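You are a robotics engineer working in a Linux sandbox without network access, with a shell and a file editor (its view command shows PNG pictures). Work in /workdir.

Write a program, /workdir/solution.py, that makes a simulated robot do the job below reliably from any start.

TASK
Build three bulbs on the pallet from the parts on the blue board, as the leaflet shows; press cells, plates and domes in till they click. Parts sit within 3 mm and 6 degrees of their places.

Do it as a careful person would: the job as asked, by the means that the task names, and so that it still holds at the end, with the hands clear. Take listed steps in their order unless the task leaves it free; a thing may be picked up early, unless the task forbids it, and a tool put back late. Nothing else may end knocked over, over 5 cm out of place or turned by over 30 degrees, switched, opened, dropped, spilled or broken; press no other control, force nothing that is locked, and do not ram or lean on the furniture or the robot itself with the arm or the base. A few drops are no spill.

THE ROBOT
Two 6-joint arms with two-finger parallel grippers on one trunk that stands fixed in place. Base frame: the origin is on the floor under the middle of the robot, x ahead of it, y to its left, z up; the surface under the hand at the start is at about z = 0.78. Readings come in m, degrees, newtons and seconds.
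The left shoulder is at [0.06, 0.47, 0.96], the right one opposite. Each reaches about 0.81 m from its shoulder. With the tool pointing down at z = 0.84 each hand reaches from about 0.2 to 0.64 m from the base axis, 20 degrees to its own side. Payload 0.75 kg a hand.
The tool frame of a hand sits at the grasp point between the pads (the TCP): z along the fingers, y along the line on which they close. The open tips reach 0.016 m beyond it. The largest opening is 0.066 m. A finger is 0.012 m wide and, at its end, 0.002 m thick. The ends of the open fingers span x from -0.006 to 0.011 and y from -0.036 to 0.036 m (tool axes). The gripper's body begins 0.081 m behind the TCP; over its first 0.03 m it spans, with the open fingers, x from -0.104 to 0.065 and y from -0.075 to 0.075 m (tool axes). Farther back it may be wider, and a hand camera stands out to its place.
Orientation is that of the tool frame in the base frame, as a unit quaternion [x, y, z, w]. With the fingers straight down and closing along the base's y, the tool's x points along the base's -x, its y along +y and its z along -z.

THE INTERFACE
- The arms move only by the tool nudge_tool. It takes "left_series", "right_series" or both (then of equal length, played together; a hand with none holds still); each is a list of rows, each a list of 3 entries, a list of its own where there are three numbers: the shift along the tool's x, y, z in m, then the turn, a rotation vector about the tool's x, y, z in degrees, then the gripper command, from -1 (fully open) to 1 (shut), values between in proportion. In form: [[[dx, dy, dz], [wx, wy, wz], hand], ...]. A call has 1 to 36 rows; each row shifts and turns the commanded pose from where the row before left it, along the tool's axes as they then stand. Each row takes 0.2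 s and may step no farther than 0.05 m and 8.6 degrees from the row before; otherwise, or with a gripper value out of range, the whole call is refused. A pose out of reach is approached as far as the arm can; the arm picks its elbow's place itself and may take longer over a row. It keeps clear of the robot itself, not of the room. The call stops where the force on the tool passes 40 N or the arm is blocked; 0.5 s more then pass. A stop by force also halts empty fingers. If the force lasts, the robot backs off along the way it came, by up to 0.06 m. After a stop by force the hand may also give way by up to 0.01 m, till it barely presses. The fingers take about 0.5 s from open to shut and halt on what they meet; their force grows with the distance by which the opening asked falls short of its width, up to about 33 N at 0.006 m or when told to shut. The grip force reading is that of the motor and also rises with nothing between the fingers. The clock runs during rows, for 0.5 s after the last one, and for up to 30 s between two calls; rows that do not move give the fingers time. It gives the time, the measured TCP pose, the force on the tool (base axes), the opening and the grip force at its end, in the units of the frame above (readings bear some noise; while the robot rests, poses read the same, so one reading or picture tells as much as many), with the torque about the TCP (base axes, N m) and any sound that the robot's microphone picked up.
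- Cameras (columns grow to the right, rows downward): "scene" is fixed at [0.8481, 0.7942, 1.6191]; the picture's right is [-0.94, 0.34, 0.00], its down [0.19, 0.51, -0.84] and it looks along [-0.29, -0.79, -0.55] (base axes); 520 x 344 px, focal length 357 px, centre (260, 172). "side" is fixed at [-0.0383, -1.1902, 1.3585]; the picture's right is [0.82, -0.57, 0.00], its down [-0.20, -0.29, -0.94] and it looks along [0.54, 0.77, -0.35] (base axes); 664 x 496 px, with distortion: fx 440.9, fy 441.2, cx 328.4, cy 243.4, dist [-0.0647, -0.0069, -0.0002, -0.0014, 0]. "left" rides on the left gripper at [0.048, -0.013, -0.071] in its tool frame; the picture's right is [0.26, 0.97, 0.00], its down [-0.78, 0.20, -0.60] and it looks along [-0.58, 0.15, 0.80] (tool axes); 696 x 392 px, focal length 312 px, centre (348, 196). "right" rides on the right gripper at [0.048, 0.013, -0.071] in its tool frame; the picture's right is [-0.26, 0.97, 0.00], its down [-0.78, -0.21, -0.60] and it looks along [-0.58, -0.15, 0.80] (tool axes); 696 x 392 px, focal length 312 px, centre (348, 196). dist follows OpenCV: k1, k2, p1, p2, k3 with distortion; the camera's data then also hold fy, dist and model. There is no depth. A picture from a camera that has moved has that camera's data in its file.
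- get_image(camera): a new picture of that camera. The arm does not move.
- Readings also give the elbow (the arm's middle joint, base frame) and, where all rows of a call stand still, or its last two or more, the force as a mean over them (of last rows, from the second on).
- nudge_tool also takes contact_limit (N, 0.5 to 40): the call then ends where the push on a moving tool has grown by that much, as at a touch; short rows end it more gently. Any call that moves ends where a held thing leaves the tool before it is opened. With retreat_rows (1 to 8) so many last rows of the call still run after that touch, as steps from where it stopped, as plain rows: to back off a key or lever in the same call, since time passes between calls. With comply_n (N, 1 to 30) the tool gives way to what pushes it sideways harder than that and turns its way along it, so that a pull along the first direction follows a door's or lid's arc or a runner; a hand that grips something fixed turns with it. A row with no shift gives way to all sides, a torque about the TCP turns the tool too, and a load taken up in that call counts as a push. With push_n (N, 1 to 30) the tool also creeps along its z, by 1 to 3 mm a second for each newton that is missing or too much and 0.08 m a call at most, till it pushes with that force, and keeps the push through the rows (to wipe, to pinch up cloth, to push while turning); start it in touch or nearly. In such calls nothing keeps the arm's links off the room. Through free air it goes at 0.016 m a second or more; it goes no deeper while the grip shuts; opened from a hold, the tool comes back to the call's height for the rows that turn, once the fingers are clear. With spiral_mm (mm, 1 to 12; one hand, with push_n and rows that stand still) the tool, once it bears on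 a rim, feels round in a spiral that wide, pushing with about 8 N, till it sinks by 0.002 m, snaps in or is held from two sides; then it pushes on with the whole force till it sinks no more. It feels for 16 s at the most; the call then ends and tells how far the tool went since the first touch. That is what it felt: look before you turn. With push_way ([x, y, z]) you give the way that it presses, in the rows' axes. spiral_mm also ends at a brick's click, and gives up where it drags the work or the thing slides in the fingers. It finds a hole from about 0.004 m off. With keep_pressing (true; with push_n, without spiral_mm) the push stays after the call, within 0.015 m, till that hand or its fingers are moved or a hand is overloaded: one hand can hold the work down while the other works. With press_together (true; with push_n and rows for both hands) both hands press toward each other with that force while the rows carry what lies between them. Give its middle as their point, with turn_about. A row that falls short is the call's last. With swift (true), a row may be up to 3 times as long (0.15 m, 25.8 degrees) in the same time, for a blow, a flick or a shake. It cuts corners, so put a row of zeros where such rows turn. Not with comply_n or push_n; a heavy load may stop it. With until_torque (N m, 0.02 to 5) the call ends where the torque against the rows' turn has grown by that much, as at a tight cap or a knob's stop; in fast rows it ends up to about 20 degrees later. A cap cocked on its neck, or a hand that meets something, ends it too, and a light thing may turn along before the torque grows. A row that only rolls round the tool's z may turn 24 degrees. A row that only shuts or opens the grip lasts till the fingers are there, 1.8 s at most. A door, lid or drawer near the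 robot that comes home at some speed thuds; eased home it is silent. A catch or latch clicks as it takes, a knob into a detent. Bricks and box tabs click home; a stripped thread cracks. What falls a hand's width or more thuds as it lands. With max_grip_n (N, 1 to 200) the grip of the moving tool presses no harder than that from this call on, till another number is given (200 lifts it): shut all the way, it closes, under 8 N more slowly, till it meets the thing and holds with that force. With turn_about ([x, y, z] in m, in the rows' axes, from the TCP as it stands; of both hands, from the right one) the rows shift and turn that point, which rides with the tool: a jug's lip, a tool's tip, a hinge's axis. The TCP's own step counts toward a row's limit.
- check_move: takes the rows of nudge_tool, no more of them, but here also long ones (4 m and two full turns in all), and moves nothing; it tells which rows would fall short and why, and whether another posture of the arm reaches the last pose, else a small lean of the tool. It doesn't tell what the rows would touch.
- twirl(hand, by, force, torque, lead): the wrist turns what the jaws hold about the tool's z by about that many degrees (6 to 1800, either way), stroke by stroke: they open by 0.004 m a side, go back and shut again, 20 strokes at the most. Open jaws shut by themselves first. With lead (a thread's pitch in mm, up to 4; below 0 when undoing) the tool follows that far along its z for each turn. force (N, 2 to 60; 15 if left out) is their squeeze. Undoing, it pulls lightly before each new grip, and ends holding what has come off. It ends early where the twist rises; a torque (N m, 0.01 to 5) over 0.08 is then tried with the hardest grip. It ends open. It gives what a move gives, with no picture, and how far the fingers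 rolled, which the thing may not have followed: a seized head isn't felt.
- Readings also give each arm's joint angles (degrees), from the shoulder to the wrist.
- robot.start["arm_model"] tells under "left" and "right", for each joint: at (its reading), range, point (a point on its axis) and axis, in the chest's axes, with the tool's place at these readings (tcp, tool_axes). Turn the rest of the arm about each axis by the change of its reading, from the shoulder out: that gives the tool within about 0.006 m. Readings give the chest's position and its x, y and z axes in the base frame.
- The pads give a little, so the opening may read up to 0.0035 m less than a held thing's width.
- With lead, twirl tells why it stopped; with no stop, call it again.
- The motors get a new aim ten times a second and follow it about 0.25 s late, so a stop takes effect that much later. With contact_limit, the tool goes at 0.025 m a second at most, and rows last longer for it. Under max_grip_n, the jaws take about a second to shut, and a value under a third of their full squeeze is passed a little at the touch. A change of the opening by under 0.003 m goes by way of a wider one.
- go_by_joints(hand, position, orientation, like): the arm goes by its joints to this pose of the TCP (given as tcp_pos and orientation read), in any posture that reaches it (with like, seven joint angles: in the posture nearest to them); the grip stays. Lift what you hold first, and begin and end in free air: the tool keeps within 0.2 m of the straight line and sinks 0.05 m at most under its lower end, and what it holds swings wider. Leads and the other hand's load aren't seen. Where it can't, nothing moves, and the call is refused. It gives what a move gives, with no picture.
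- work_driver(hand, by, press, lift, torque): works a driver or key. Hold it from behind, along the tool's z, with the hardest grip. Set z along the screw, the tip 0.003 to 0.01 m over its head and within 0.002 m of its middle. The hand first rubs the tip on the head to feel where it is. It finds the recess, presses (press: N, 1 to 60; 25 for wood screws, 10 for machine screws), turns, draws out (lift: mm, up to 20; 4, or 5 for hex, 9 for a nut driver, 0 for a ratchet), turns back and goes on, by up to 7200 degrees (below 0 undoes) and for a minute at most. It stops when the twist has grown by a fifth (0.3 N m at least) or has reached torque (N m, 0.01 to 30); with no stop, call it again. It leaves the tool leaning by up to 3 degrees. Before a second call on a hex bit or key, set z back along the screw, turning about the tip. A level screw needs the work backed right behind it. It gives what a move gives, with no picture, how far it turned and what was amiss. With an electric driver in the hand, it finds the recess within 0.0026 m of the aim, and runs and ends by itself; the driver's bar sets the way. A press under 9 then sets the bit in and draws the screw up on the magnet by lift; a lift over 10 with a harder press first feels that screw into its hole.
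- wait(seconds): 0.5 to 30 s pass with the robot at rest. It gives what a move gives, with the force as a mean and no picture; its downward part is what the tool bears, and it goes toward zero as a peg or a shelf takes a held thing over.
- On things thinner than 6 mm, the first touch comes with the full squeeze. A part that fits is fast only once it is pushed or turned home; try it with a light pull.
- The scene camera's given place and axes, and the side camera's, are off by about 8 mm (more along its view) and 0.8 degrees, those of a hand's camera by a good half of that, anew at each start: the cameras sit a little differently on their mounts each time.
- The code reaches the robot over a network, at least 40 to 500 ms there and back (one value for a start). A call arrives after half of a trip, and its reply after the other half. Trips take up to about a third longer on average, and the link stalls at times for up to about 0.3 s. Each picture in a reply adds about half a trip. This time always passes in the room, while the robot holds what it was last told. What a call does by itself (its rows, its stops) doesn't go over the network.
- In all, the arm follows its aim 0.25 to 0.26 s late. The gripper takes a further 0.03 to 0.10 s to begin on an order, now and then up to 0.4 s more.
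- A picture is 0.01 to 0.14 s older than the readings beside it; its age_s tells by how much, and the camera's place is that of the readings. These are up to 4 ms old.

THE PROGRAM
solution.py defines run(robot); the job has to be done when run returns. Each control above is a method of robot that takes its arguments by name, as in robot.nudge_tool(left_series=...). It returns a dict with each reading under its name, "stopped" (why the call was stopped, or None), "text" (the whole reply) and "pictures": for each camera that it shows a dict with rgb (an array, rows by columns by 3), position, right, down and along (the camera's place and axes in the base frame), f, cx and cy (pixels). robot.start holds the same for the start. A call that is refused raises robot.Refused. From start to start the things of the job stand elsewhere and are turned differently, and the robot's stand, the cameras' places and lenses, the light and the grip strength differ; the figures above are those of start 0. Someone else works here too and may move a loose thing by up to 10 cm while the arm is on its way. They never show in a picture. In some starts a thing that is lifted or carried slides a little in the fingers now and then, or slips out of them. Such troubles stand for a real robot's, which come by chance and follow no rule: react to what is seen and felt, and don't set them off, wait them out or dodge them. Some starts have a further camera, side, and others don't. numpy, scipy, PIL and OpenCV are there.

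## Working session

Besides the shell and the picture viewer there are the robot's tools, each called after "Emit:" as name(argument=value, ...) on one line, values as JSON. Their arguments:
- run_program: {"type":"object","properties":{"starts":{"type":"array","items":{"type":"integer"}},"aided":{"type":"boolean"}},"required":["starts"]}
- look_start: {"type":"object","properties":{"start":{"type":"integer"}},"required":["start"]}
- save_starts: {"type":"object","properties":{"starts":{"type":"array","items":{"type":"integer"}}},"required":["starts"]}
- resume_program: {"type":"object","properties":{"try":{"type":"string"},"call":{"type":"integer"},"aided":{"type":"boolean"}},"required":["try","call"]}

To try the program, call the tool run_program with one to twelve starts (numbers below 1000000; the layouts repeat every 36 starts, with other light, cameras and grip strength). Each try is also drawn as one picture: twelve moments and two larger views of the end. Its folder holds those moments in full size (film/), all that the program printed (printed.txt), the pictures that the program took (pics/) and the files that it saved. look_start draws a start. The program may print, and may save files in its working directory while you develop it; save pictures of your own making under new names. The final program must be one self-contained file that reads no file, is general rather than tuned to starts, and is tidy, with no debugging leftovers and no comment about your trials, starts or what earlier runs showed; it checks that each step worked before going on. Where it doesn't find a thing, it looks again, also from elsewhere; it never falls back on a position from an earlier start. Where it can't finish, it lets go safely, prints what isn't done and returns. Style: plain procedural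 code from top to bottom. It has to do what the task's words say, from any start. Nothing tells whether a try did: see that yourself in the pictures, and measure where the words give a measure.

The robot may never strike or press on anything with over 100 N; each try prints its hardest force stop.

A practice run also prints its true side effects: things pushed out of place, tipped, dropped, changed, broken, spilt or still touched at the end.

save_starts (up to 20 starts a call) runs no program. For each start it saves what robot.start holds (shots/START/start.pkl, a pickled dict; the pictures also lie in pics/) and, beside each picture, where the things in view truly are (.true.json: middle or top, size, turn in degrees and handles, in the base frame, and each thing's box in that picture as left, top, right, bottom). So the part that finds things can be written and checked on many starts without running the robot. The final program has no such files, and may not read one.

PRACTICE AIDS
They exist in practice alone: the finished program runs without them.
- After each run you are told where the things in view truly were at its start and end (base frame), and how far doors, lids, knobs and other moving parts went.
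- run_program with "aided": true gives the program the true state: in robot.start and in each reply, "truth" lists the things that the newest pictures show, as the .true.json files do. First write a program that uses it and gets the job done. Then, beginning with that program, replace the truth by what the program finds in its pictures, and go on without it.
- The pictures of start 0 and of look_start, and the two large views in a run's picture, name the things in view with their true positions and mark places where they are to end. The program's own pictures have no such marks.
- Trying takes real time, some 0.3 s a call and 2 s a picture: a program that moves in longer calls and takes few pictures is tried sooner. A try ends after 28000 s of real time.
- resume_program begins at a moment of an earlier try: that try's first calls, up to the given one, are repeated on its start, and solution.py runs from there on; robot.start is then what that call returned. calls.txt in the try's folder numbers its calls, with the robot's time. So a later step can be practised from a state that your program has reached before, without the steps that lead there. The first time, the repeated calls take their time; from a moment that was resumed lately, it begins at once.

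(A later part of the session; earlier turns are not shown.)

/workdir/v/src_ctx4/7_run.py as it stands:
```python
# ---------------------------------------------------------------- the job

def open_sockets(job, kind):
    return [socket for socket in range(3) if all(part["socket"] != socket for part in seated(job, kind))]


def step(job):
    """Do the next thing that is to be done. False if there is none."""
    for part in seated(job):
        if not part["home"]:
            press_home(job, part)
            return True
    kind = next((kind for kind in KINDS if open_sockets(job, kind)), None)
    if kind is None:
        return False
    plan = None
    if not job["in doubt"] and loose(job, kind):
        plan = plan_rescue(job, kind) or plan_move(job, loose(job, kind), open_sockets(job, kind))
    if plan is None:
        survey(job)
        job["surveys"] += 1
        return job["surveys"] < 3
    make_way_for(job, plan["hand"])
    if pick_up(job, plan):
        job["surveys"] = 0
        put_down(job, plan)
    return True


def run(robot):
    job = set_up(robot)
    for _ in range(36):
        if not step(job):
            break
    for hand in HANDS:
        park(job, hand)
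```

```bash
cd /workdir; X="look pic|trace|settle|bear " W=170 ./lg 035_start145 | head -230
```

```text
board [375.0 -50.0   0.0]
  calibrate True [-0.0  0.0  0.3  0.1  0.1  1.9]
  calibrate True [-0.0 -0.6  0.6  0.3 -0.7 -3.8]
  pallet [0.0 0.0] yaw -0.02
    onseat housing 0 views 6 merit 0.13 False [-2.6  0.8  7.8] tilt 15.0 
    onseat housing 1 views 6 merit 0.15 False [ 3.2 -0.2  7.7] tilt 15.7 
    onseat housing 2 views 6 merit 0.14 False [2.1 0.8 7.2] tilt 14.2 
stock h [-44 255] t0 m0.88 | h [ 62 210] t0 m0.81 | h [150 282] t66 m0.77 | c [-40  45] t1 m1.05 | c [-22 159] t0 m0.95 | c [-131  159] t1 m0.92 | p [-52 -20] t17 m1.00 |
STEP call 48 t 106 cpu 30
  PLAN left housing w2 lean 30 h53 cost 2.7 from [ 61.8 209.5 788.4] t0 to 1 t0 wrist [422.6  36.2  37.9 -73.8] [550.3   3.8  44.9  -7.3]
    refit housing True merit 0.82 moved [ 0.0  0.1  0.1 -0.1 -0.2  0.0] foot [ 61.8 209.6 788.5] err [-0.0 -0.3  0.5] tilt 0.4/0 foot 788
    grip 35.0
    hold pic 24 merit 0.64 seen 148 open 35.7 moved [ 0.3  2.6  2.3 -1.5 -0.9  0.9] err [ 1.4 -0.0 -0.2] tilt 1.3/1 foot 827
  picked True
    grip 36.9
    hold pic 25 merit 0.43 seen 145 open 36.6 moved [ 0.3 -1.6  0.0  0.9  0.1 -0.5] err [1.5 0.0 1.0] tilt 1.2/1 foot 855
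  PUT housing aim [0.0 0.0] False foot [-0.1 -0.0  9.9] open 37.8
    grip 38.4
    hold pic 26 merit 0.51 seen 164 open 38.4 moved [-4.9  0.1  4.0 -0.1 -5.2  0.1] err [ 2.2  0.1 -0.1] tilt 5.5/5 foot 863
  PUT housing aim [0.0 0.0] False foot [ 0.3 -0.7  9.6] open 39.7
    grip 40.3
    hold pic 27 merit 0.50 seen 146 open 40.0 moved [-5.2 -0.3  3.5  0.2 -4.9 -0.0] err [ 2.4 -0.4  0.1] tilt 5.1/5 foot 860
  PUT housing aim [1.5 0.0] False foot [0.8 0.9 6.4] open 40.6
    grip 41.2
    hold pic 28 merit 0.59 seen 137 open 41.2 moved [-3.1 -0.4  2.4  0.2 -2.8 -0.1] err [ 1.8 -0.3  1.8] tilt 3.0/3 foot 864
  PUT housing aim [-0.8  1.3] False foot [ 2.2 -2.5 17.1] open 41.5
    grip 41.8
    hold pic 29 merit 0.57 seen 141 open 41.8 moved [ 0.1  0.1  0.2  0.0  0.3 -0.0] err [ 1.7 -0.7  1.4] tilt 1.0/1 foot 869
  PUT housing aim [-0.8 -1.3] False foot [-4.6  3.5 30.9] open 42.5
    grip 66.0
STEP call 150 t 344 cpu 34
  SURVEY from pic 30
      NEW white housing [ 12.0  62.0 818.0] tilt 85 yaw -149.0
  pallet [-0.0 -0.1] yaw -0.05
    onseat housing 0 views 6 merit 0.16 False [ 3.4 -2.6  8.4] tilt 17.3 
    onseat housing 1 views 6 merit 0.14 False [ 2.2 -0.9  6.9] tilt 14.3 
    onseat housing 2 views 6 merit 0.14 False [ 4.6 -0.8  7.4] tilt 15.0 
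stock h [-44 255] t0 m0.85 | c [-40  45] t0 m1.00 | c [-131  159] t1 m0.93 | c [-22 159] t0 m0.88 | p [-52 -19] t16 m0.99 | p [ -76 -286] t13 m0.98 | p [ -54 -188] t11 m0
  CLOSE [ 58.1  94.9 848.9] from pic 50
  CLOSE [ 58.0  -0.1 848.9] from pic 53
  CLOSE [ 57.9 -95.1 848.9] from pic 56
    onseat housing 0 views 6 merit 0.11 False [-1.2  4.9  8.9] tilt 16.6 
    onseat housing 1 views 6 merit 0.11 False [3.5 1.5 8.4] tilt 15.3 
    onseat housing 2 views 6 merit 0.09 False [-2.6 -4.3  7.8] tilt 16.0 
stock h [-44 255] t0 m0.91 | h [149 282] t66 m0.85 | c [-40  45] t0 m1.02 | c [-22 159] t1 m0.91 | c [-131  159] t0 m0.89 | p [-52 -19] t16 m0.99 | p [ -75 -286] t12 m0.9
STEP call 213 t 493 cpu 57
  PLAN left housing w2 lean 20 h53 cost 0.6 from [-44.1 255.0 788.9] t0 to 0 t0 wrist [338.4  22.7  34.7 -57.9] [511.3  -0.6  49.5   1.6]
    refit housing True merit 0.89 moved [-0.2  0.3 -0.2  0.1  0.1 -0.0] foot [-44.3 255.3 788.7] err [-0.0  0.1  0.6] tilt 0.5/0 foot 788
    grip 37.2
      NEW white housing [  4.0  56.0 818.0] tilt 84 yaw -145.0
    hold pic 60 merit 0.79 seen 161 open 37.2 moved [-1.2 -0.1  1.7 -0.4 -1.4  0.1] err [0.4 0.5 0.1] tilt 0.2/0 foot 829
  picked True
    grip 37.8
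    hold pic 61 merit 0.63 seen 159 open 37.5 moved [ 0.3  0.1  0.2 -0.0  0.0  0.0] err [1.8 0.2 0.2] tilt 0.7/1 foot 851
  PUT housing aim [0.0 0.0] True foot [-1.4  2.8  1.5] open 37.8
    onseat housing 0 views 1 merit 0.71 True [-2.4  0.2  0.1] tilt 2.6 err [-0.7  0.7  0.0] tilt 2.6/0 foot 813
  CLOSE [ 58.1  94.9 848.9] from pic 63
    onseat housing 0 views 3 merit 0.86 True [-0.1 -0.9  1.2] tilt 0.5 err [0.3 0.2 1.2] tilt 0.5/0 foot 813
STEP call 255 t 584 cpu 59
  PLAN left housing w64 lean 65 h42 cost 9.2 from [182.1 281.0 791.2] t66 to 2 t0 wrist [524.0   8.3  69.3 152.2] [557.1  81.1  34.8 -97.8]
    refit housing True merit 0.88 moved [ 0.0  0.0 -0.3  0.0  0.2  0.0] foot [182.2 281.0 790.9] err [-0.5 -0.7  0.9] tilt 65.4/66 foot 751
  picked False
STEP call 272 t 620 cpu 62
  SURVEY from pic 67
      NEW white housing [-145.0  555.0 1035.0] tilt 26 yaw 136.0
      call 275 nudge_tool {} stopped: None heard: thud
      NEW white housing [ -3.0 544.0 816.0] tilt 180 yaw 93.0
  pallet [-0.2 -0.3] yaw -0.04
    onseat housing 1 views 6 merit 0.16 False [ 0.9 -4.0  8.1] tilt 16.7 
    onseat housing 2 views 6 merit 0.14 False [0.7 4.1 7.4] tilt 15.8 
stock h [ -3 543] t180 m0.66 | h [  55 -117] t66 m0.40 | c [-131  158] t0 m1.00 | c [-22 159] t0 m0.97 | c [-40  45] t0 m0.91 | p [-52 -20] t16 m1.00 | p [ -76 -286] t12 
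  CLOSE [ -2.9 543.2 817.9] from pic 87
  CLOSE [  55.0 -117.3  808.8] from pic 90
  CLOSE [ 57.8  -0.3 848.9] from pic 93
  CLOSE [ 57.7 -95.3 848.9] from pic 96
    onseat housing 1 views 6 merit 0.11 False [-0.1 -0.8  5.4] tilt 12.1 
    onseat housing 2 views 6 merit 0.10 False [0.8 2.6 8.3] tilt 14.8 
stock h [ -3 544] t180 m0.61 | c [-131  158] t0 m1.00 | c [-40  45] t0 m0.90 | c [-22 159] t0 m0.89 | p [ -75 -286] t11 m0.99 | p [ -54 -188] t11 m0.96 | p [-52 -19] t16 
STEP call 341 t 785 cpu 86
  SURVEY from pic 99
  pallet [-0.2 -0.2] yaw -0.04
    onseat housing 1 views 6 merit 0.17 False [ 2.5 -3.6  7.5] tilt 16.8 
    onseat housing 2 views 6 merit 0.15 False [5.5 0.6 9.9] tilt 17.7 
stock h [ -2 544] t180 m0.77 | c [-22 159] t0 m0.93 | c [-131  159] t0 m0.92 | c [-40  45] t0 m0.91 | p [-52 -19] t16 m0.99 | p [ -54 -188] t11 m0.97 | p [ -76 -286] t11 
  CLOSE [ 57.8  -0.2 848.9] from pic 119
  CLOSE [ 57.8 -95.2 848.9] from pic 122
    onseat housing 1 views 6 merit 0.12 False [ 2.7 -1.5  8.4] tilt 15.4 
    onseat housing 2 views 6 merit 0.10 False [3.4 1.9 7.4] tilt 15.5 
stock h [ -2 544] t180 m0.77 | c [-40  45] t0 m0.94 | c [-131  159] t0 m0.92 | c [-22 158] t1 m0.88 | p [-52 -19] t16 m0.98 | p [ -75 -286] t11 m0.98 | p [ -55 -188] t11 
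STEP call 397 t 923 cpu 112
  SURVEY from pic 125
  pallet [-0.3 -0.1] yaw -0.03
    onseat housing 1 views 6 merit 0.17 False [0.8 2.1 9.8] tilt 15.8 
    onseat housing 2 views 6 merit 0.16 False [3.0 1.4 7.5] tilt 15.2 
stock h [ 4 56] t84 m0.78 | h [ -3 544] t180 m0.75 | c [-40  45] t0 m0.98 | c [-22 159] t0 m0.94 | c [-131  159] t0 m0.91 | p [-52 -19] t16 m0.99 | p [ -55 -188] t11 m0.9
  CLOSE [ -2.6 543.6 817.6] from pic 145
  CLOSE [ 57.7  -0.1 848.9] from pic 148
  CLOSE [ 57.7 -95.1 848.9] from pic 151
    onseat housing 1 views 6 merit 0.13 False [1.9 1.1 6.2] tilt 14.6 
    onseat housing 2 views 6 merit 0.12 False [-1.1 -4.3  6.1] tilt 16.4 
stock h [ 4 56] t84 m0.76 | h [ -3 544] t180 m0.75 | c [-22 159] t0 m0.96 | c [-40  45] t0 m0.95 | c [-131  159] t0 m0.91 | p [-52 -19] t16 m1.00 | p [ -55 -188] t11 m0.9
STEP call 459 t 1075 cpu 140
  SURVEY from pic 154
  pallet [-0.2 -0.2] yaw -0.04
    onseat housing 1 views 6 merit 0.14 False [-4.9 -1.6 10.7] tilt 16.5 
    onseat housing 2 views 6 merit 0.12 False [-1.6  3.0  8.2] tilt 15.8 
stock h [ -3 543] t180 m0.75 | c [-40  45] t0 m0.97 | c [-131  158] t0 m0.95 | c [-22 159] t1 m0.89 | p [-52 -19] t16 m1.03 | p [ -76 -286] t12 m0.99 | p [ -55 -188] t11 
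  CLOSE [ -2.6 543.2 817.8] from pic 174
  CLOSE [ 57.8  -0.2 848.9] from pic 177
  CLOSE [ 57.8 -95.2 848.9] from pic 180
    onseat housing 1 views 6 merit 0.12 True [ 1.5 -0.7  0.3] tilt 1.5 
    onseat housing 2 views 6 merit 0.10 False [ 3.5 -2.8  6.8] tilt 15.7 
stock h [ -3 544] t180 m0.73 | c [-40  45] t0 m0.97 | c [-131  158] t0 m0.95 | c [-22 159] t1 m0.89 | p [-52 -19] t16 m1.03 | p [ -75 -286] t11 m1.01 | p [ -54 -188] t11 
STEP call 521 t 1248 cpu 175
```

```bash
cd /workdir; cat src/1_base.py
```

```text
"""Build three bulbs on the pallet: housings, then cells, then plates, then domes.

All places are in the board's frame: the origin lies on the floor under the middle of the blue
board, x points away from the robot, y along the board and z up. Poses are 4 x 4 matrices,
lengths are metres and angles are degrees.
"""
import cv2
import numpy as np
from scipy import ndimage
from scipy.optimize import linear_sum_assignment
from scipy.spatial.transform import Rotation

UP = np.array([0.0, 0.0, 1.0])
HANDS = ("left", "right")

# The board and what is fixed on it.
MAT_Z, BOARD_Z = 0.780, 0.788
BOARD_HALF = (0.12, 0.38)
PALLET_X, PALLET_HALF, PALLET_Z = 0.058, (0.038, 0.135), 0.7996
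SOCKETS = [np.array([PALLET_X, y, 0.844]) for y in (0.095, 0.0, -0.095)]
SOCKET_RADII = (0.0258, 0.0212)
PEGS = [(0.062, 0.210), (0.062, 0.322), (-0.055, 0.285)]
CELL_RINGS = [(-0.07, 0.055), (-0.07, 0.115), (-0.07, 0.175)]
PLATE_PADS = [(-0.07, -0.035), (-0.07, -0.130), (-0.07, -0.225)]
DOME_PADS = [(0.062, -0.210), (0.062, -0.322), (-0.055, -0.328)]
HOLDERS = [(xy, radius, top) for places, radius, top in (
    (PEGS, 0.0091, 0.8105), (CELL_RINGS, 0.014, 0.8057), (PLATE_PADS, 0.02, 0.797),
    (DOME_PADS, 0.033, 0.795)) for xy in places]

# The arm, and a finger in the tool's frame with y counted from half the opening.
UPPER_ARM, FOREARM, WRIST_TO_TCP = 0.3058, 0.2999, 0.1999
JOINT_STIFFNESS = np.array([43, 265, 227, 10, 37, 10.4])
FULL_OPENING = 0.066
FINGERTIP = np.array([0.0043, 0.0, 0.0155])
FINGER_EDGES = np.array([[(7.59, 0.05, 15.59), (-1.2, -0.14, 15.17)],
                         [(-1.18, 0.1, 13.5), (-17.01, 4.51, -30.0)],
                         [(18.33, 21.9, -30.0), (9.57, 3.02, 13.5)]]) / 1000
FINGER_WEDGE = np.array([(9.2, 0, 15.6), (9.2, 2.1, 15.6), (-0.6, 0, 15.2), (-0.6, 2.1, 15.2),
                         (22.4, 6.6, -50), (22.4, 30.6, -50), (-24.3, 6.6, -50),
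                         (-24.3, 30, -50)]) / 1000
FINGER_ROOT = np.array([(x, y, z) for x, z in ((19, -36), (27, -45), (29, -52), (26, -59), (0, -59))
                        for y in (6, 31)]) / 1000


# ---------------------------------------------------------------- geometry

def unit(v):
    v = np.asarray(v, float)
    return v / (length(v)[..., None] + 1e-12)


def cross(a, b):
    return a.take((1, 2, 0), -1) * b.take((2, 0, 1), -1) - a.take((2, 0, 1), -1) * b.take((1, 2, 0), -1)


def length(v):
    return np.sqrt((v * v).sum(-1))


def turn(vector):
    """The rotation matrix of a rotation vector."""
    return cv2.Rodrigues(np.radians(np.asarray(vector, float)))[0]


def turn_vector(rotation):
    return Rotation.from_matrix(rotation).as_rotvec(degrees=True)


def angle_between(a, b):
    return np.degrees(np.arctan2(length(cross(a, b)), (a * b).sum(-1)))


def angle_about(a, b, axis):
    return np.degrees(np.arctan2((cross(a, b) * axis).sum(-1), (a * b).sum(-1)))


def turn_onto(a, b):
    """The least rotation that takes direction a to direction b."""
    return turn(unit(cross(a, b)) * angle_between(a, b))


def pose(place=(0, 0, 0), rotation=None):
    result = np.eye(4)
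    result[:3, 3] = place
    if rotation is not None:
        result[:3, :3] = rotation
    return result


def inverse(frame):
    return pose(-frame[:3, :3].T @ frame[:3, 3], frame[:3, :3].T)


def apply(frame, points):
    return np.asarray(points) @ frame[:3, :3].T + frame[:3, 3]


def shifted(frame, by):
    return pose(by) @ frame


def nudged(frame, step):
    """The pose after a step of six numbers: a shift and a turn about its own origin."""
    return pose(frame[:3, 3] + step[:3], turn(step[3:6]) @ frame[:3, :3])


def step_between(a, b):
    return np.r_[b[:3, 3] - a[:3, 3], turn_vector(b[:3, :3] @ a[:3, :3].T)]


def turned_about(point, vector):
    rotation = turn(vector)
    return pose(point - rotation @ point, rotation)


def pointing(yaw, lean=0.0, roll=0.0):
    """Tool axes: the camera faces towards yaw, and the fingers lean that way from straight down."""
    return turn([0, 0, yaw]) @ turn([0, -lean, 0]) @ turn([roll, 0, 0]) @ np.diag([-1.0, 1.0, -1.0])


def spokes(count):
    angles = np.arange(count) * 2 * np.pi / count
    return np.stack([np.cos(angles), np.sin(angles), 0 * angles], -1)


def circle(centre, radius, count):
    return np.asarray(centre) + radius * spokes(count)


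# ---------------------------------------------------------------- the arms

# What the motors' readings miss: six joint offsets, the shoulder's place and tilt, and the
# tool's place and turn. These are the sizes to be expected of them.
ERROR_SIZES = np.array([3, 1, 1, 2.5, 2.5, 2.5] + [0.04, 0.04, 0.003, 0.4, 0.4]
                       + [0.002] * 3 + [0.4] * 3)


def read_pose(reply, hand):
    return pose(reply[hand + "_tcp_pos"], Rotation.from_quat(reply[hand + "_orientation"]).as_matrix())


def linkage(arm, read):
    """The joints' axes and a point on each, for tool poses as the motors read them."""
    shoulder, along = arm["shoulder"], read[..., :3, 2]
    wrist = read[..., :3, 3] - WRIST_TO_TCP * along
    span = wrist - shoulder
    reach, out = length(span)[..., None], unit(span * [1, 1, 0])
    side = cross(UP, out)
    cosine = (UPPER_ARM ** 2 + reach ** 2 - FOREARM ** 2) / (2 * UPPER_ARM * reach)
    rise = np.arcsin(span[..., 2:] / reach) + np.arccos(np.minimum(cosine, 1.0))
    elbow = shoulder + UPPER_ARM * (np.cos(rise) * out + np.sin(rise) * UP)
    fore = unit(wrist - elbow)
    return [UP, side, side, fore, unit(cross(fore, along)), along], [shoulder, shoulder, elbow] + [wrist] * 3


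def true_pose(arm, read, errors=None):
    """Where the tool truly is, in the board's frame, when the motors read this pose."""
    errors = arm["errors"] if errors is None else errors
    result = arm["base"] @ pose(errors[6:9]) @ turned_about(arm["shoulder"], [*errors[9:11], 0])
    for axis, point, offset in zip(*linkage(arm, read), errors):
        result = result @ turned_about(point, axis * offset)
    return result @ read @ pose(errors[11:14], turn(errors[14:17]))


def pose_to_read(arm, target):
    """The reading at which the tool is truly at the target."""
    read = inverse(arm["base"]) @ target
    for _ in range(4):
        read = read @ inverse(true_pose(arm, read)) @ target
    return read


def wrist_state(arm, read):
    """The wrist's place from the shoulder, and its twist, bend and roll."""
    (_, side, _, fore, bend, along), points = linkage(arm, read)
    angles = angle_about(side, bend, fore), angle_between(fore, along), angle_about(bend, read[..., :3, 1], along)
    return np.concatenate([points[3] - points[0], np.stack(angles, -1)], -1)


def tool_axes(arm, state):
    """The tool's axes, as the motors read them, in a state of the wrist."""
    (_, side, _, fore, _, _), _ = linkage(arm, pose(arm["shoulder"] + state[:3] + WRIST_TO_TCP * UP))
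    bend = turn(fore * state[3]) @ side
    along = turn(bend * state[4]) @ fore
    across = turn(along * state[5]) @ bend
    return np.c_[cross(across, along), across, along]


def posture(arm, tools):
    """The distance from shoulder to wrist and the wrist's three angles, at poses of the tool."""
    state = wrist_state(arm, inverse(arm["base"] @ pose(arm["errors"][6:9])) @ tools)
    return length(state[..., :3]), state[..., 3], state[..., 4], state[..., 5]


def reachable(arm, tools, stretch=0.588):
    reach, twist, bend, roll = posture(arm, tools)
    return (0.16 < reach) & (reach < stretch) & (abs(twist) < 120) & (12 < bend) & (bend < 121) & (abs(roll) < 165)


def outward(arm, place):
    """The direction, as a yaw, in which the arm reaches out to a place."""
    way = np.asarray(place)[:2] - apply(arm["base"], arm["shoulder"])[:2]
    return float(np.degrees(np.arctan2(way[1], way[0])))


def tool_pose(job, hand):
    return true_pose(job[hand], read_pose(job["reply"], hand))


def opening(job, hand):
    return job["reply"][hand + "_opening"]


def grip_for(width):
    return float(np.clip(1 - 2 * width / FULL_OPENING, -1, 1))


def jacobian(arm, read):
    """The tool's shift and turn for a degree of each joint."""
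    return np.array([np.r_[np.radians(cross(axis, read[:3, 3] - point)), axis]
                     for axis, point in zip(*linkage(arm, read))]).T


def jacobian_at(arm, read, point):
    """The same for a point of the tool."""
    matrix = jacobian(arm, read)
    return matrix + np.r_[np.cross(np.radians(matrix[3:].T), read[:3, :3] @ point).T, np.zeros((3, 6))]


def play(arm, read):
    """How far each joint's command may go to either side before friction lets the joint follow."""
    reach = np.linalg.norm((read[:3, 3] - WRIST_TO_TCP * read[:3, 2] - arm["shoulder"])[:2])
    return np.array([0.3, 1.5 * reach, 0.33, 0.0, 0.0, 0.1])


def joint_step(arm, start, end):
    matrix = jacobian(arm, start) * np.array([200] * 3 + [1] * 3)[:, None]
    wanted = step_between(start, end) * np.array([200] * 3 + [1] * 3)
    return np.linalg.solve(matrix.T @ matrix + 1e-4 * np.eye(6), matrix.T @ wanted)


def listen(job, reply):
    """Keep count of the clicks: a snap is a part going home, a pop is one coming loose again."""
    heard = str(reply.get("heard"))
    job["clicks"] += heard.count("snap") - heard.count("pop")
    return reply


def send(job, hand, rows, **options):
    """Play rows on one hand, and keep track of the pose that it is commanded to."""
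    arm = job[hand]
    reply = job["reply"] = listen(job, job["robot"].nudge_tool(**{hand + "_series": rows}, **options))
    for shift, vector, _ in rows:
        arm["aim"] = arm["aim"] @ pose(shift, turn(vector))
    arm["grip"] = rows[-1][2]
    read = read_pose(reply, hand)
    lag = step_between(read, arm["aim"])
    if reply["stopped"] or np.linalg.norm(lag[:3]) > 0.04 or np.linalg.norm(lag[3:]) > 8:
        arm["aim"] = read
    return reply


def row_between(start, end, grip):
    step = step_between(start, end)
    return [(start[:3, :3].T @ step[:3]).tolist(), (start[:3, :3].T @ step[3:]).tolist(), grip]


def line(start, end, pace):
    """Poses along a straight line, the start left out."""
    step = step_between(start, end)
    count = int(max(np.linalg.norm(step[:3]) / pace, np.linalg.norm(step[3:]) / min(7.5, 400 * pace))) + 1
    return [nudged(start, step * (k + 1) / count) for k in range(count)]


def still_rows(count, grip):
    return [[[0, 0, 0], [0, 0, 0], grip] for _ in range(count)]


def rows_along(arm, read, path):
    """Rows that take the tool through these readings: the command leads by what friction holds back."""
    rows, aim = [], arm["aim"]
    for place in path:
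        limit = play(arm, place)
        arm["slack"] = np.clip(arm["slack"] + [4, 6, 2, 0, 0, 2] * joint_step(arm, read, place), -limit, limit)
        for command in line(aim, nudged(place, jacobian(arm, place) @ (arm["bias"] + arm["slack"])), 0.048):
            rows.append(row_between(aim, command, arm["grip"]))
            aim = command
        read = place
    return rows


def follow(job, hand, path, free=True):
    """Play a path of readings. In free air, learn from where it ends. False if the arm was stopped."""
    arm = job[hand]
    rows = rows_along(arm, read_pose(job["reply"], hand), path) + still_rows(1, arm["grip"])
    for k in range(0, len(rows), 36):
        if send(job, hand, rows[k:k + 36])["stopped"]:
            return False
    if free:
        arm["bias"] = np.clip(joint_step(arm, read_pose(job["reply"], hand), arm["aim"]) - arm["slack"], -2.5, 2.5)
    return True


def move(job, hand, *targets, pace):
    """Go through the poses in straight lines. False if the arm was stopped on the way."""
    path = [read_pose(job["reply"], hand)]
    for target in targets:
        path += line(path[-1], pose_to_read(job[hand], target), pace)
    return follow(job, hand, path[1:])


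def miss_at(job, hand, target, point):
    """What a point of the tool still lacks to its place at the target, and what the tool lacks in turn."""
    tool = tool_pose(job, hand)
    return np.r_[apply(target, point) - apply(tool, point), step_between(tool, target)[3:]]


def advance(job, hand, target, point, way, distance, free=True):
    """Go some distance along a way, and meanwhile bring a point of the tool onto the way's line
    through its place at the target. The wrist, which runs freely, does most of that."""
    arm = job[hand]
    read = read_pose(job["reply"], hand)
    to_read = read[:3, :3] @ tool_pose(job, hand)[:3, :3].T
    miss = miss_at(job, hand, target, point)
    aside = miss[:3] - way * (way @ miss[:3])
    gain = 0.9 if np.linalg.norm(aside) > 0.005 else 0.65
    weights = 1 / np.array([0.0001] * 3 + [0.4] * 3)
    joints = np.linalg.lstsq(np.r_[jacobian_at(arm, read, point) * weights[:, None], np.diag(play(arm, read) / 0.07)],
                             np.r_[gain * np.r_[to_read @ aside, to_read @ miss[3:]] * weights, np.zeros(6)],
                             rcond=None)[0]
    end = shifted(nudged(read, jacobian(arm, read) @ joints), to_read @ way * distance)
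    return follow(job, hand, line(read, end, max(0.004, abs(distance) / 6)), free)


def settle(job, hand, target, point, way, within, tries, free=True):
    """Bring a point of the tool to its place along a way: within so much aside, and so much along. It
    comes near only once it is in line. False if the arm is stopped, held up or not yet near the place."""
    arm, lag = job[hand], 0.0
    bias, miss = arm["bias"], miss_at(job, hand, target, point)
    for _ in range(tries):
        along = way @ miss[:3]
        aside, there = length(miss[:3] - along * way), abs(along) < within[1]
        if there and aside < within[0] and length(miss[3:]) < 1.8:
            break
        distance = 0.0 if there else max(np.clip(0.8 * along, -0.012, 0.012), along - 0.018)
        distance = min(distance, max(along - 6 * (aside - 0.002), 0))
        went = advance(job, hand, target, point, way, distance, free)
        miss = miss_at(job, hand, target, point)
        lag = max(lag + min(distance, 0.012) - (along - way @ miss[:3]), 0)
        if not went or lag > 0.008:
            arm["bias"] = bias
            return False
        bias = arm["bias"] if lag < 0.003 else bias
    return length(miss[:3]) < 0.006


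def bear_down(job, hand, target, point, force):
    """Press a point of the tool straight down, over its place at the target, with about this force.
    The command leads each joint by as much as the joint gives, so that the tool does not slide off."""
    arm, read = job[hand], read_pose(job["reply"], hand)
    level = pose_to_read(arm, shifted(target, -UP * miss_at(job, hand, target, point)[2]))
    torques = np.degrees(jacobian_at(arm, read, point)[:3].T @ (-force * UP))
    return follow(job, hand, [nudged(level, jacobian(arm, read) @ np.degrees(torques / JOINT_STIFFNESS))] * 2, False)


def set_grip(job, hand, grip, **options):
    return send(job, hand, still_rows(3, grip), **options)
```

```bash
cd /workdir; cat src/6_do.py src/7_run.py
```

```text
# ---------------------------------------------------------------- picking up

def aligned(frame, onto):
    """The frame moved onto another's origin and axis, with as little spin as can be."""
    return pose(onto[:3, 3], turn_onto(frame[:3, 2], onto[:3, 2]) @ frame[:3, :3])


def forget(job, part):
    job["parts"] = [other for other in job["parts"] if other is not part]


def refit(part, view):
    """Sharpen a part's pose with a new picture, or follow it if it has been shifted a little.
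    False if the picture does not show the part there."""
    kind, views = part["kind"], [view] + part.get("views", [])[:5]
    stayed = fit_part(kind, part["pose"], views, (5, 3, 2, 2), (0.002, 0.002, 0.001, 3, 3, 3))
    here = merit(fit_part(kind, stayed["pose"], [view], (2, 2), (0.0004, 0.0004, 0.0004, 0.5, 0.5, 0.5)))
    moved = max([fit_part(kind, part["pose"], [view], reaches, (0.005, 0.005, 0.0004, 1, 1, 5))
                 for reaches in ((25, 16, 12, 8, 5, 3, 2, 2), (9, 5, 3, 2, 2))], key=merit)
    if max(here, merit(moved)) < 0.55:
        return False
    part.update(level_on_pad(dict(stayed, views=views) if here > 0.75 * merit(moved) else dict(moved, views=[view])))
    return True


def take_hold(job, hand):
    """Shut on a part or spread in it. A housing creeps off fingers that spread hard, so those then ease."""
    grasp = job[hand]["held"]["grasp"]
    set_grip(job, hand, grasp["grip"], max_grip_n=grasp["force"])
    if grasp["grip"] < 0:
        set_grip(job, hand, grip_for(opening(job, hand) + 0.0015))


def is_holding(job, hand):
    """Whether the fingers halt where the part is; eased ones have to feel for it."""
    if job[hand]["held"]["grasp"]["grip"] < 0:
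        take_hold(job, hand)
    return fingers_halted(job, hand)


def fingers_halted(job, hand):
    low, high = job[hand]["held"]["grasp"]["reads"]
    return low < opening(job, hand) < high


def check_hold(job, hand):
    """Measure how the part sits in the fingers. It is taken to have slid only if that fits clearly better."""
    held = job[hand]["held"]
    view = dict(look(job, hand), frame=job[hand]["mount"])
    swing = 0.5 if held["kind"] == "dome" else 6
    fits = [fit_part(held["kind"], held["pose"], [view], reaches, (shift, 0.0007, shift, swing, swing, swing),
                     held["grasp"]["spot"])
            for shift, reaches in ((0.001, (4, 3, 2, 2)), (0.003, (12, 8, 5, 3, 2, 2)), (0.006, (30, 20, 12, 7, 4, 2, 2)))]
    fit = held["fit"] = max(fits, key=lambda fit: merit(fit) + 0.08 * (fit is fits[0]))
    if merit(fit) > 0.4:
        held["pose"] = fit["pose"]


def let_go(job, hand, width):
    """Stop pushing, bring the fingers to this opening and draw them back."""
    arm, read = job[hand], read_pose(job["reply"], hand)
    arm.update(held=None, slack=np.zeros(6))
    send(job, hand, rows_along(arm, read, [read]) + still_rows(2, arm["grip"]) + still_rows(3, grip_for(width)))
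    clear = shifted(backed_off(tool_pose(job, hand), 0.01), 0.01 * UP)
    move(job, hand, clear, shifted(backed_off(clear, 0.025), 0.015 * UP), pace=0.008)


def grip_part(job, plan):
    """Bring the fingers round the part, where it was last seen, and take hold. True if they then halt on it."""
    hand, grasp, part = plan["hand"], plan["grasp"], plan["part"]
    tool = aligned(plan["pick"] @ inverse(grasp["tool"]), part["pose"]) @ grasp["tool"]
    if not settle(job, hand, tool, FINGERTIP, tool[:3, 2], (0.0013, 0.0015), 11):
        return False
    job[hand]["held"] = {"kind": part["kind"], "pose": inverse(tool_pose(job, hand)) @ part["pose"], "grasp": grasp}
    take_hold(job, hand)
    return fingers_halted(job, hand)


def lift(job, hand):
    """Lift what is held. A housing's neck tapers, so there the opening tells how far it has slid."""
    held = job[hand]["held"]
    if not move(job, hand, shifted(tool_pose(job, hand), 0.04 * UP), pace=0.007) or not fingers_halted(job, hand):
        return False
    if held["kind"] == "housing" and held["grasp"]["grip"] > 0:
        height = np.interp(opening(job, hand) / 2 + 0.0005, *SHAPES["housing"]["corners"].T)
        held["pose"] = held["pose"] @ pose(UP * max(0.0465 - height, 0))
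    return True


def pick_up(job, plan):
    """Look at the part once more, grip it and lift it. True if it is then in the hand."""
    hand, grasp, part = plan["hand"], plan["grasp"], plan["part"]
    job[hand]["grip"] = grip_for(grasp["width"])
    expected = apply(part["pose"], grasp["spot"][2] * UP)
    if travel(job, hand, backed_off(plan["pick"])) and refit(part, look(job, hand)):
        if length(apply(part["pose"], grasp["spot"][2] * UP) - expected) > 0.008:
            return False
        if grip_part(job, plan) and lift(job, hand):
            forget(job, part)
            check_hold(job, hand)
            return True
        let_go(job, hand, grasp["width"])
    job["failed"].append(plan["pick"])
    job["in doubt"] = True
    return False


# ---------------------------------------------------------------- putting down

RIM_Z = SEAT_Z["housing"] + SHAPES["housing"]["height"]
# For each kind of part, how high its foot is when it is lined up just clear of its seat, when it
# has surely entered it and at the deepest that it is to go in the fingers; and the most force to use.
FITTING = {"housing": (0.826, 0.8185, 0.815, 3), "cell": (0.827, 0.8195, 0.817, 2),
           "plate": (0.888, 0, 0.875, 11), "dome": (0.889, 0, 0.879, 11)}
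# Where to aim, one try after the other, if a part does not go in.
AIMS = np.r_[np.zeros((2, 3)), 0.0015 * spokes(3), -0.0025 * spokes(3)]
PRESS_HEIGHT = {"cell": 0.073, "plate": 0.015, "dome": 0.04}


def held_pose(job, hand):
    return tool_pose(job, hand) @ job[hand]["held"]["pose"]


def tool_for(job, plan, height):
    """The tool's pose at which the held part stands as its target does, over where it is aimed and at this height."""
    held = job[plan["hand"]]["held"]["pose"]
    place = pose([*plan["aim"][:2], height], plan["target"]["pose"][:3, :3])
    return aligned(plan["put"] @ held, place) @ inverse(held)


def lower(job, plan, height, within, tries, free=True):
    hand = plan["hand"]
    return settle(job, hand, tool_for(job, plan, height), job[hand]["held"]["pose"][:3, 3], -UP, within, tries, free)


def press(job, hand, target, point, most):
    """Press a point of the tool down to its place at the target, the harder the longer it is held up,
    till it is there or something clicks."""
    clicks, force, before = job["clicks"], 2.0, np.inf
    for _ in range(16):
        height = -miss_at(job, hand, target, point)[2]
        force, before = force * (1.55 if height > before - 0.0007 else 1), height
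        if height < 0 or force > 1.1 * most or not bear_down(job, hand, target, point, force) or job["clicks"] > clicks:
            break


def bring_over(job, plan):
    """Carry the part to just above its target, and measure its hold again there. False if that fails."""
    hand, target = plan["hand"], plan["target"]
    height = target["pose"][2, 3]
    if "socket" in target:
        height = SOCKETS[0][2] if target["kind"] == "housing" else RIM_Z
    if not travel(job, hand, tool_for(job, plan, height + 0.02)) or not is_holding(job, hand):
        return False
    check_hold(job, hand)
    return True


def put_in(job, plan):
    """Lower the held part to its target; press a plate or a dome till it clicks. True if it may be let go."""
    hand, kind, clicks = plan["hand"], plan["target"]["kind"], job["clicks"]
    if "socket" not in plan["target"]:
        if lower(job, plan, plan["aim"][2] + 0.005, (0.002, 0.002), 8):
            lower(job, plan, plan["aim"][2] - 0.001, (0.003, 0.001), 3, free=False)
        return True
    clear, entered, deepest, force = FITTING[kind]
    lower(job, plan, clear, (0.001, 0.0016), 11)
    lower(job, plan, max(deepest, SEAT_Z[kind] + 0.002), (0.003, 0.002), 1, free=False)
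    if job["clicks"] == clicks and fingers_halted(job, hand):
        press(job, hand, tool_for(job, plan, deepest), job[hand]["held"]["pose"][:3, 3], force)
    return job["clicks"] > clicks or held_pose(job, hand)[2, 3] < entered


def check_housing(job, hand, part):
    """See whether a housing that has been let go stands squarely in its socket."""
    fit = fit_on_seat(job, "housing", part["socket"], [look(job, hand)])
    if "socket" not in fit or merit(fit) < 0.75:
        fit = fit_on_seat(job, "housing", part["socket"], look_closely(job, middle(part)))
    forget(job, part)
    if merit(fit) > 0.6:
        job["parts"].append(fit)
    else:
        job["in doubt"] = True


def put_down(job, plan):
    """Put the held part at its target, let go and see where it has come to rest."""
    hand, target, clicks = plan["hand"], plan["target"], job["clicks"]
    for aside in AIMS:
        plan["aim"] = target["pose"][:3, 3] + aside
        if not fingers_halted(job, hand) or bring_over(job, plan) and put_in(job, plan):
            break
    lost = not fingers_halted(job, hand)
    part = dict(target, pose=aligned(held_pose(job, hand), target["pose"]), sided=plan["part"].get("sided"))
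    in_housing = target["kind"] == "cell" and "socket" in target and not lost
    let_go(job, hand, opening(job, hand) + 0.007 if in_housing else plan["grasp"]["width"])
    part["home"] = job["clicks"] > clicks
    if lost and not part["home"]:
        job["in doubt"] = True
        return
    job["parts"].append(part)
    if "socket" in part:
        if part["kind"] == "housing":
            check_housing(job, hand, part)
    elif not refit(part, look(job, hand)):
        job["in doubt"] = not any(refit(part, view) for view in look_closely(job, middle(part)))


def press_home(job, part):
    """Press on a part's top with shut fingers. If it does not click, it counts as loose again,
    unless it has now been seen in its seat and pressed three times."""
    top = shifted(seat(job, part["kind"], part["socket"])["pose"], PRESS_HEIGHT[part["kind"]] * UP)
    poses = working_poses(job, {"kind": "press", "pose": top}, [part])
    clicks = job["clicks"]
    if poses:
        (hand, _), (_, tool, _) = min(poses.items(), key=lambda item: item[1][0])
        make_way_for(job, hand)
        job[hand]["grip"] = 1.0
        if travel(job, hand, shifted(tool, 0.026 * UP)):
            settle(job, hand, shifted(tool, 0.004 * UP), FINGERTIP, -UP, (0.0015, 0.002), 7)
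            press(job, hand, shifted(tool, -0.013 * UP), FINGERTIP, 18)
            move(job, hand, shifted(tool, 0.036 * UP), pace=0.01)
        job["failed"] += [tool] * (job["clicks"] == clicks)
    job["pressed"].append((part["kind"], part["socket"]))
    if job["clicks"] == clicks and job["pressed"].count(job["pressed"][-1]) >= 3 and "support" in part:
        print(f"The {part['kind']} of bulb {part['socket'] + 1} is in its seat, but no click was heard.")
        job["clicks"] += 1
    part["home"] = job["clicks"] > clicks
    if not part["home"]:
        del part["socket"]
        job["in doubt"] = True


def straighten(job, dome, centre):
    """Take a bulb that sticks askew in its socket by its dome, whose centre is seen here, and stand it upright."""
    target = seat(job, "dome", dome["socket"])
    seen = {"kind": "dome", "pose": pose(centre - DOME_CENTRE)}
    plan = cheapest(*[working_poses(job, part, [dome]) for part in (seen, target)])
    if plan["cost"] == np.inf:
        return
    hand = plan["hand"]
    plan.update(put=plan["pick"], aim=target["pose"][:3, 3])
    make_way_for(job, hand)
    job[hand]["grip"] = -1.0
    travel(job, hand, backed_off(plan["pick"]))
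    look(job, hand)
    if grip_part(job, plan):
        lower(job, plan, held_pose(job, hand)[2, 3], (0.0015, 0.003), 5, free=False)
        press(job, hand, tool_for(job, plan, SEAT_Z["dome"] - 0.001), job[hand]["held"]["pose"][:3, 3], 5)
    let_go(job, hand, FULL_OPENING)
# ---------------------------------------------------------------- the job

def step(job):
    """Do the next thing that is to be done. False if there is none, or no way to do it is found."""
    clicked = [part for part in seated(job) if part["home"] and part["kind"] != "housing"]
    if len(clicked) > max(job["clicks"], 0):
        clicked[-1]["home"] = False
    for part in seated(job):
        if not part["home"]:
            press_home(job, part)
            return True
    kind = kind_due(job)
    if kind is None:
        return False
    plan = None
    if not job["in doubt"] and loose(job, kind):
        plan = plan_rescue(job, kind) or plan_move(job, kind)
    if plan is None:
        job["surveys"] += 1
        if job["surveys"] > 4:
            return False
        survey(job)
        return True
    make_way_for(job, plan["hand"])
    if pick_up(job, plan):
        job["surveys"] = 0
        put_down(job, plan)
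    return True


def inspect(job):
    """Look at the finished bulbs and straighten those that stand askew. Gives the domes that are not seen in place."""
    doubtful = seated(job, "dome")
    for attempt in range(4):
        spots = np.vstack([circle(middle(dome), 0.03, 6) for dome in doubtful])
        views = tour(job, viewing_poses(job, spots, 0.2, 2 + len(doubtful)))
        fits = [(dome, fit_on_seat(job, "dome", dome["socket"], views)) for dome in doubtful]
        doubtful = [dome for dome, fit in fits if merit(fit) < 0.5 or "socket" not in fit]
        askew = [(dome, fit) for dome, fit in fits if merit(fit) > 0.5 and "socket" not in fit]
        if not doubtful or attempt == 3:
            break
        for dome, fit in askew:
            straighten(job, dome, apply(fit["pose"], DOME_CENTRE))
        doubtful = seated(job, "dome") if askew else doubtful
    return doubtful


def set_down_anywhere(job, hand):
    """Lower what a hand still holds till it rests on something, and let go."""
    held = job[hand]["held"]
    drop = apply(held_pose(job, hand), surface(held["kind"]))[:, 2].min() - MAT_Z
    for down in np.arange(0, drop, 0.015):
        if not settle(job, hand, shifted(tool_pose(job, hand), -min(0.015, drop - down) * UP), FINGERTIP, -UP,
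                      (0.01, 0.002), 3, free=False):
            break
    let_go(job, hand, held["grasp"]["release"])


def build(job):
    """Build the bulbs as far as can be. Gives what is not done."""
    if not set_up(job):
        return ["the board was not found"]
    for _ in range(60):
        if not step(job):
            break
    missing = [f"bulb {socket + 1} has no {kind} clicked in" for kind in KINDS for socket in range(3)
               if not any(part["socket"] == socket and part["home"] for part in seated(job, kind))]
    return missing or [f"bulb {dome['socket'] + 1} is not seen upright in its socket" for dome in inspect(job)]


def new_job(robot):
    return {"robot": robot, "reply": robot.start, "random": np.random.default_rng(0), "clicks": 0, "surveys": 0,
            "in doubt": False, "parts": [], "failed": [], "pressed": [], "pallet": np.eye(4),
            "leaflet": leaflet_pose(0.15, 0, 0), **{hand: new_arm(robot.start, hand) for hand in HANDS}}


def run(robot):
    job = new_job(robot)
    try:
        undone = build(job)
    except robot.Refused as refusal:
        undone = [f"the work was broken off, as a move was refused ({refusal})"]
    for hand in HANDS:
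        if job[hand]["held"]:
            set_down_anywhere(job, hand)
        park(job, hand)
    print("Not done: " + "; ".join(undone) if undone else "All three bulbs are built.")
```

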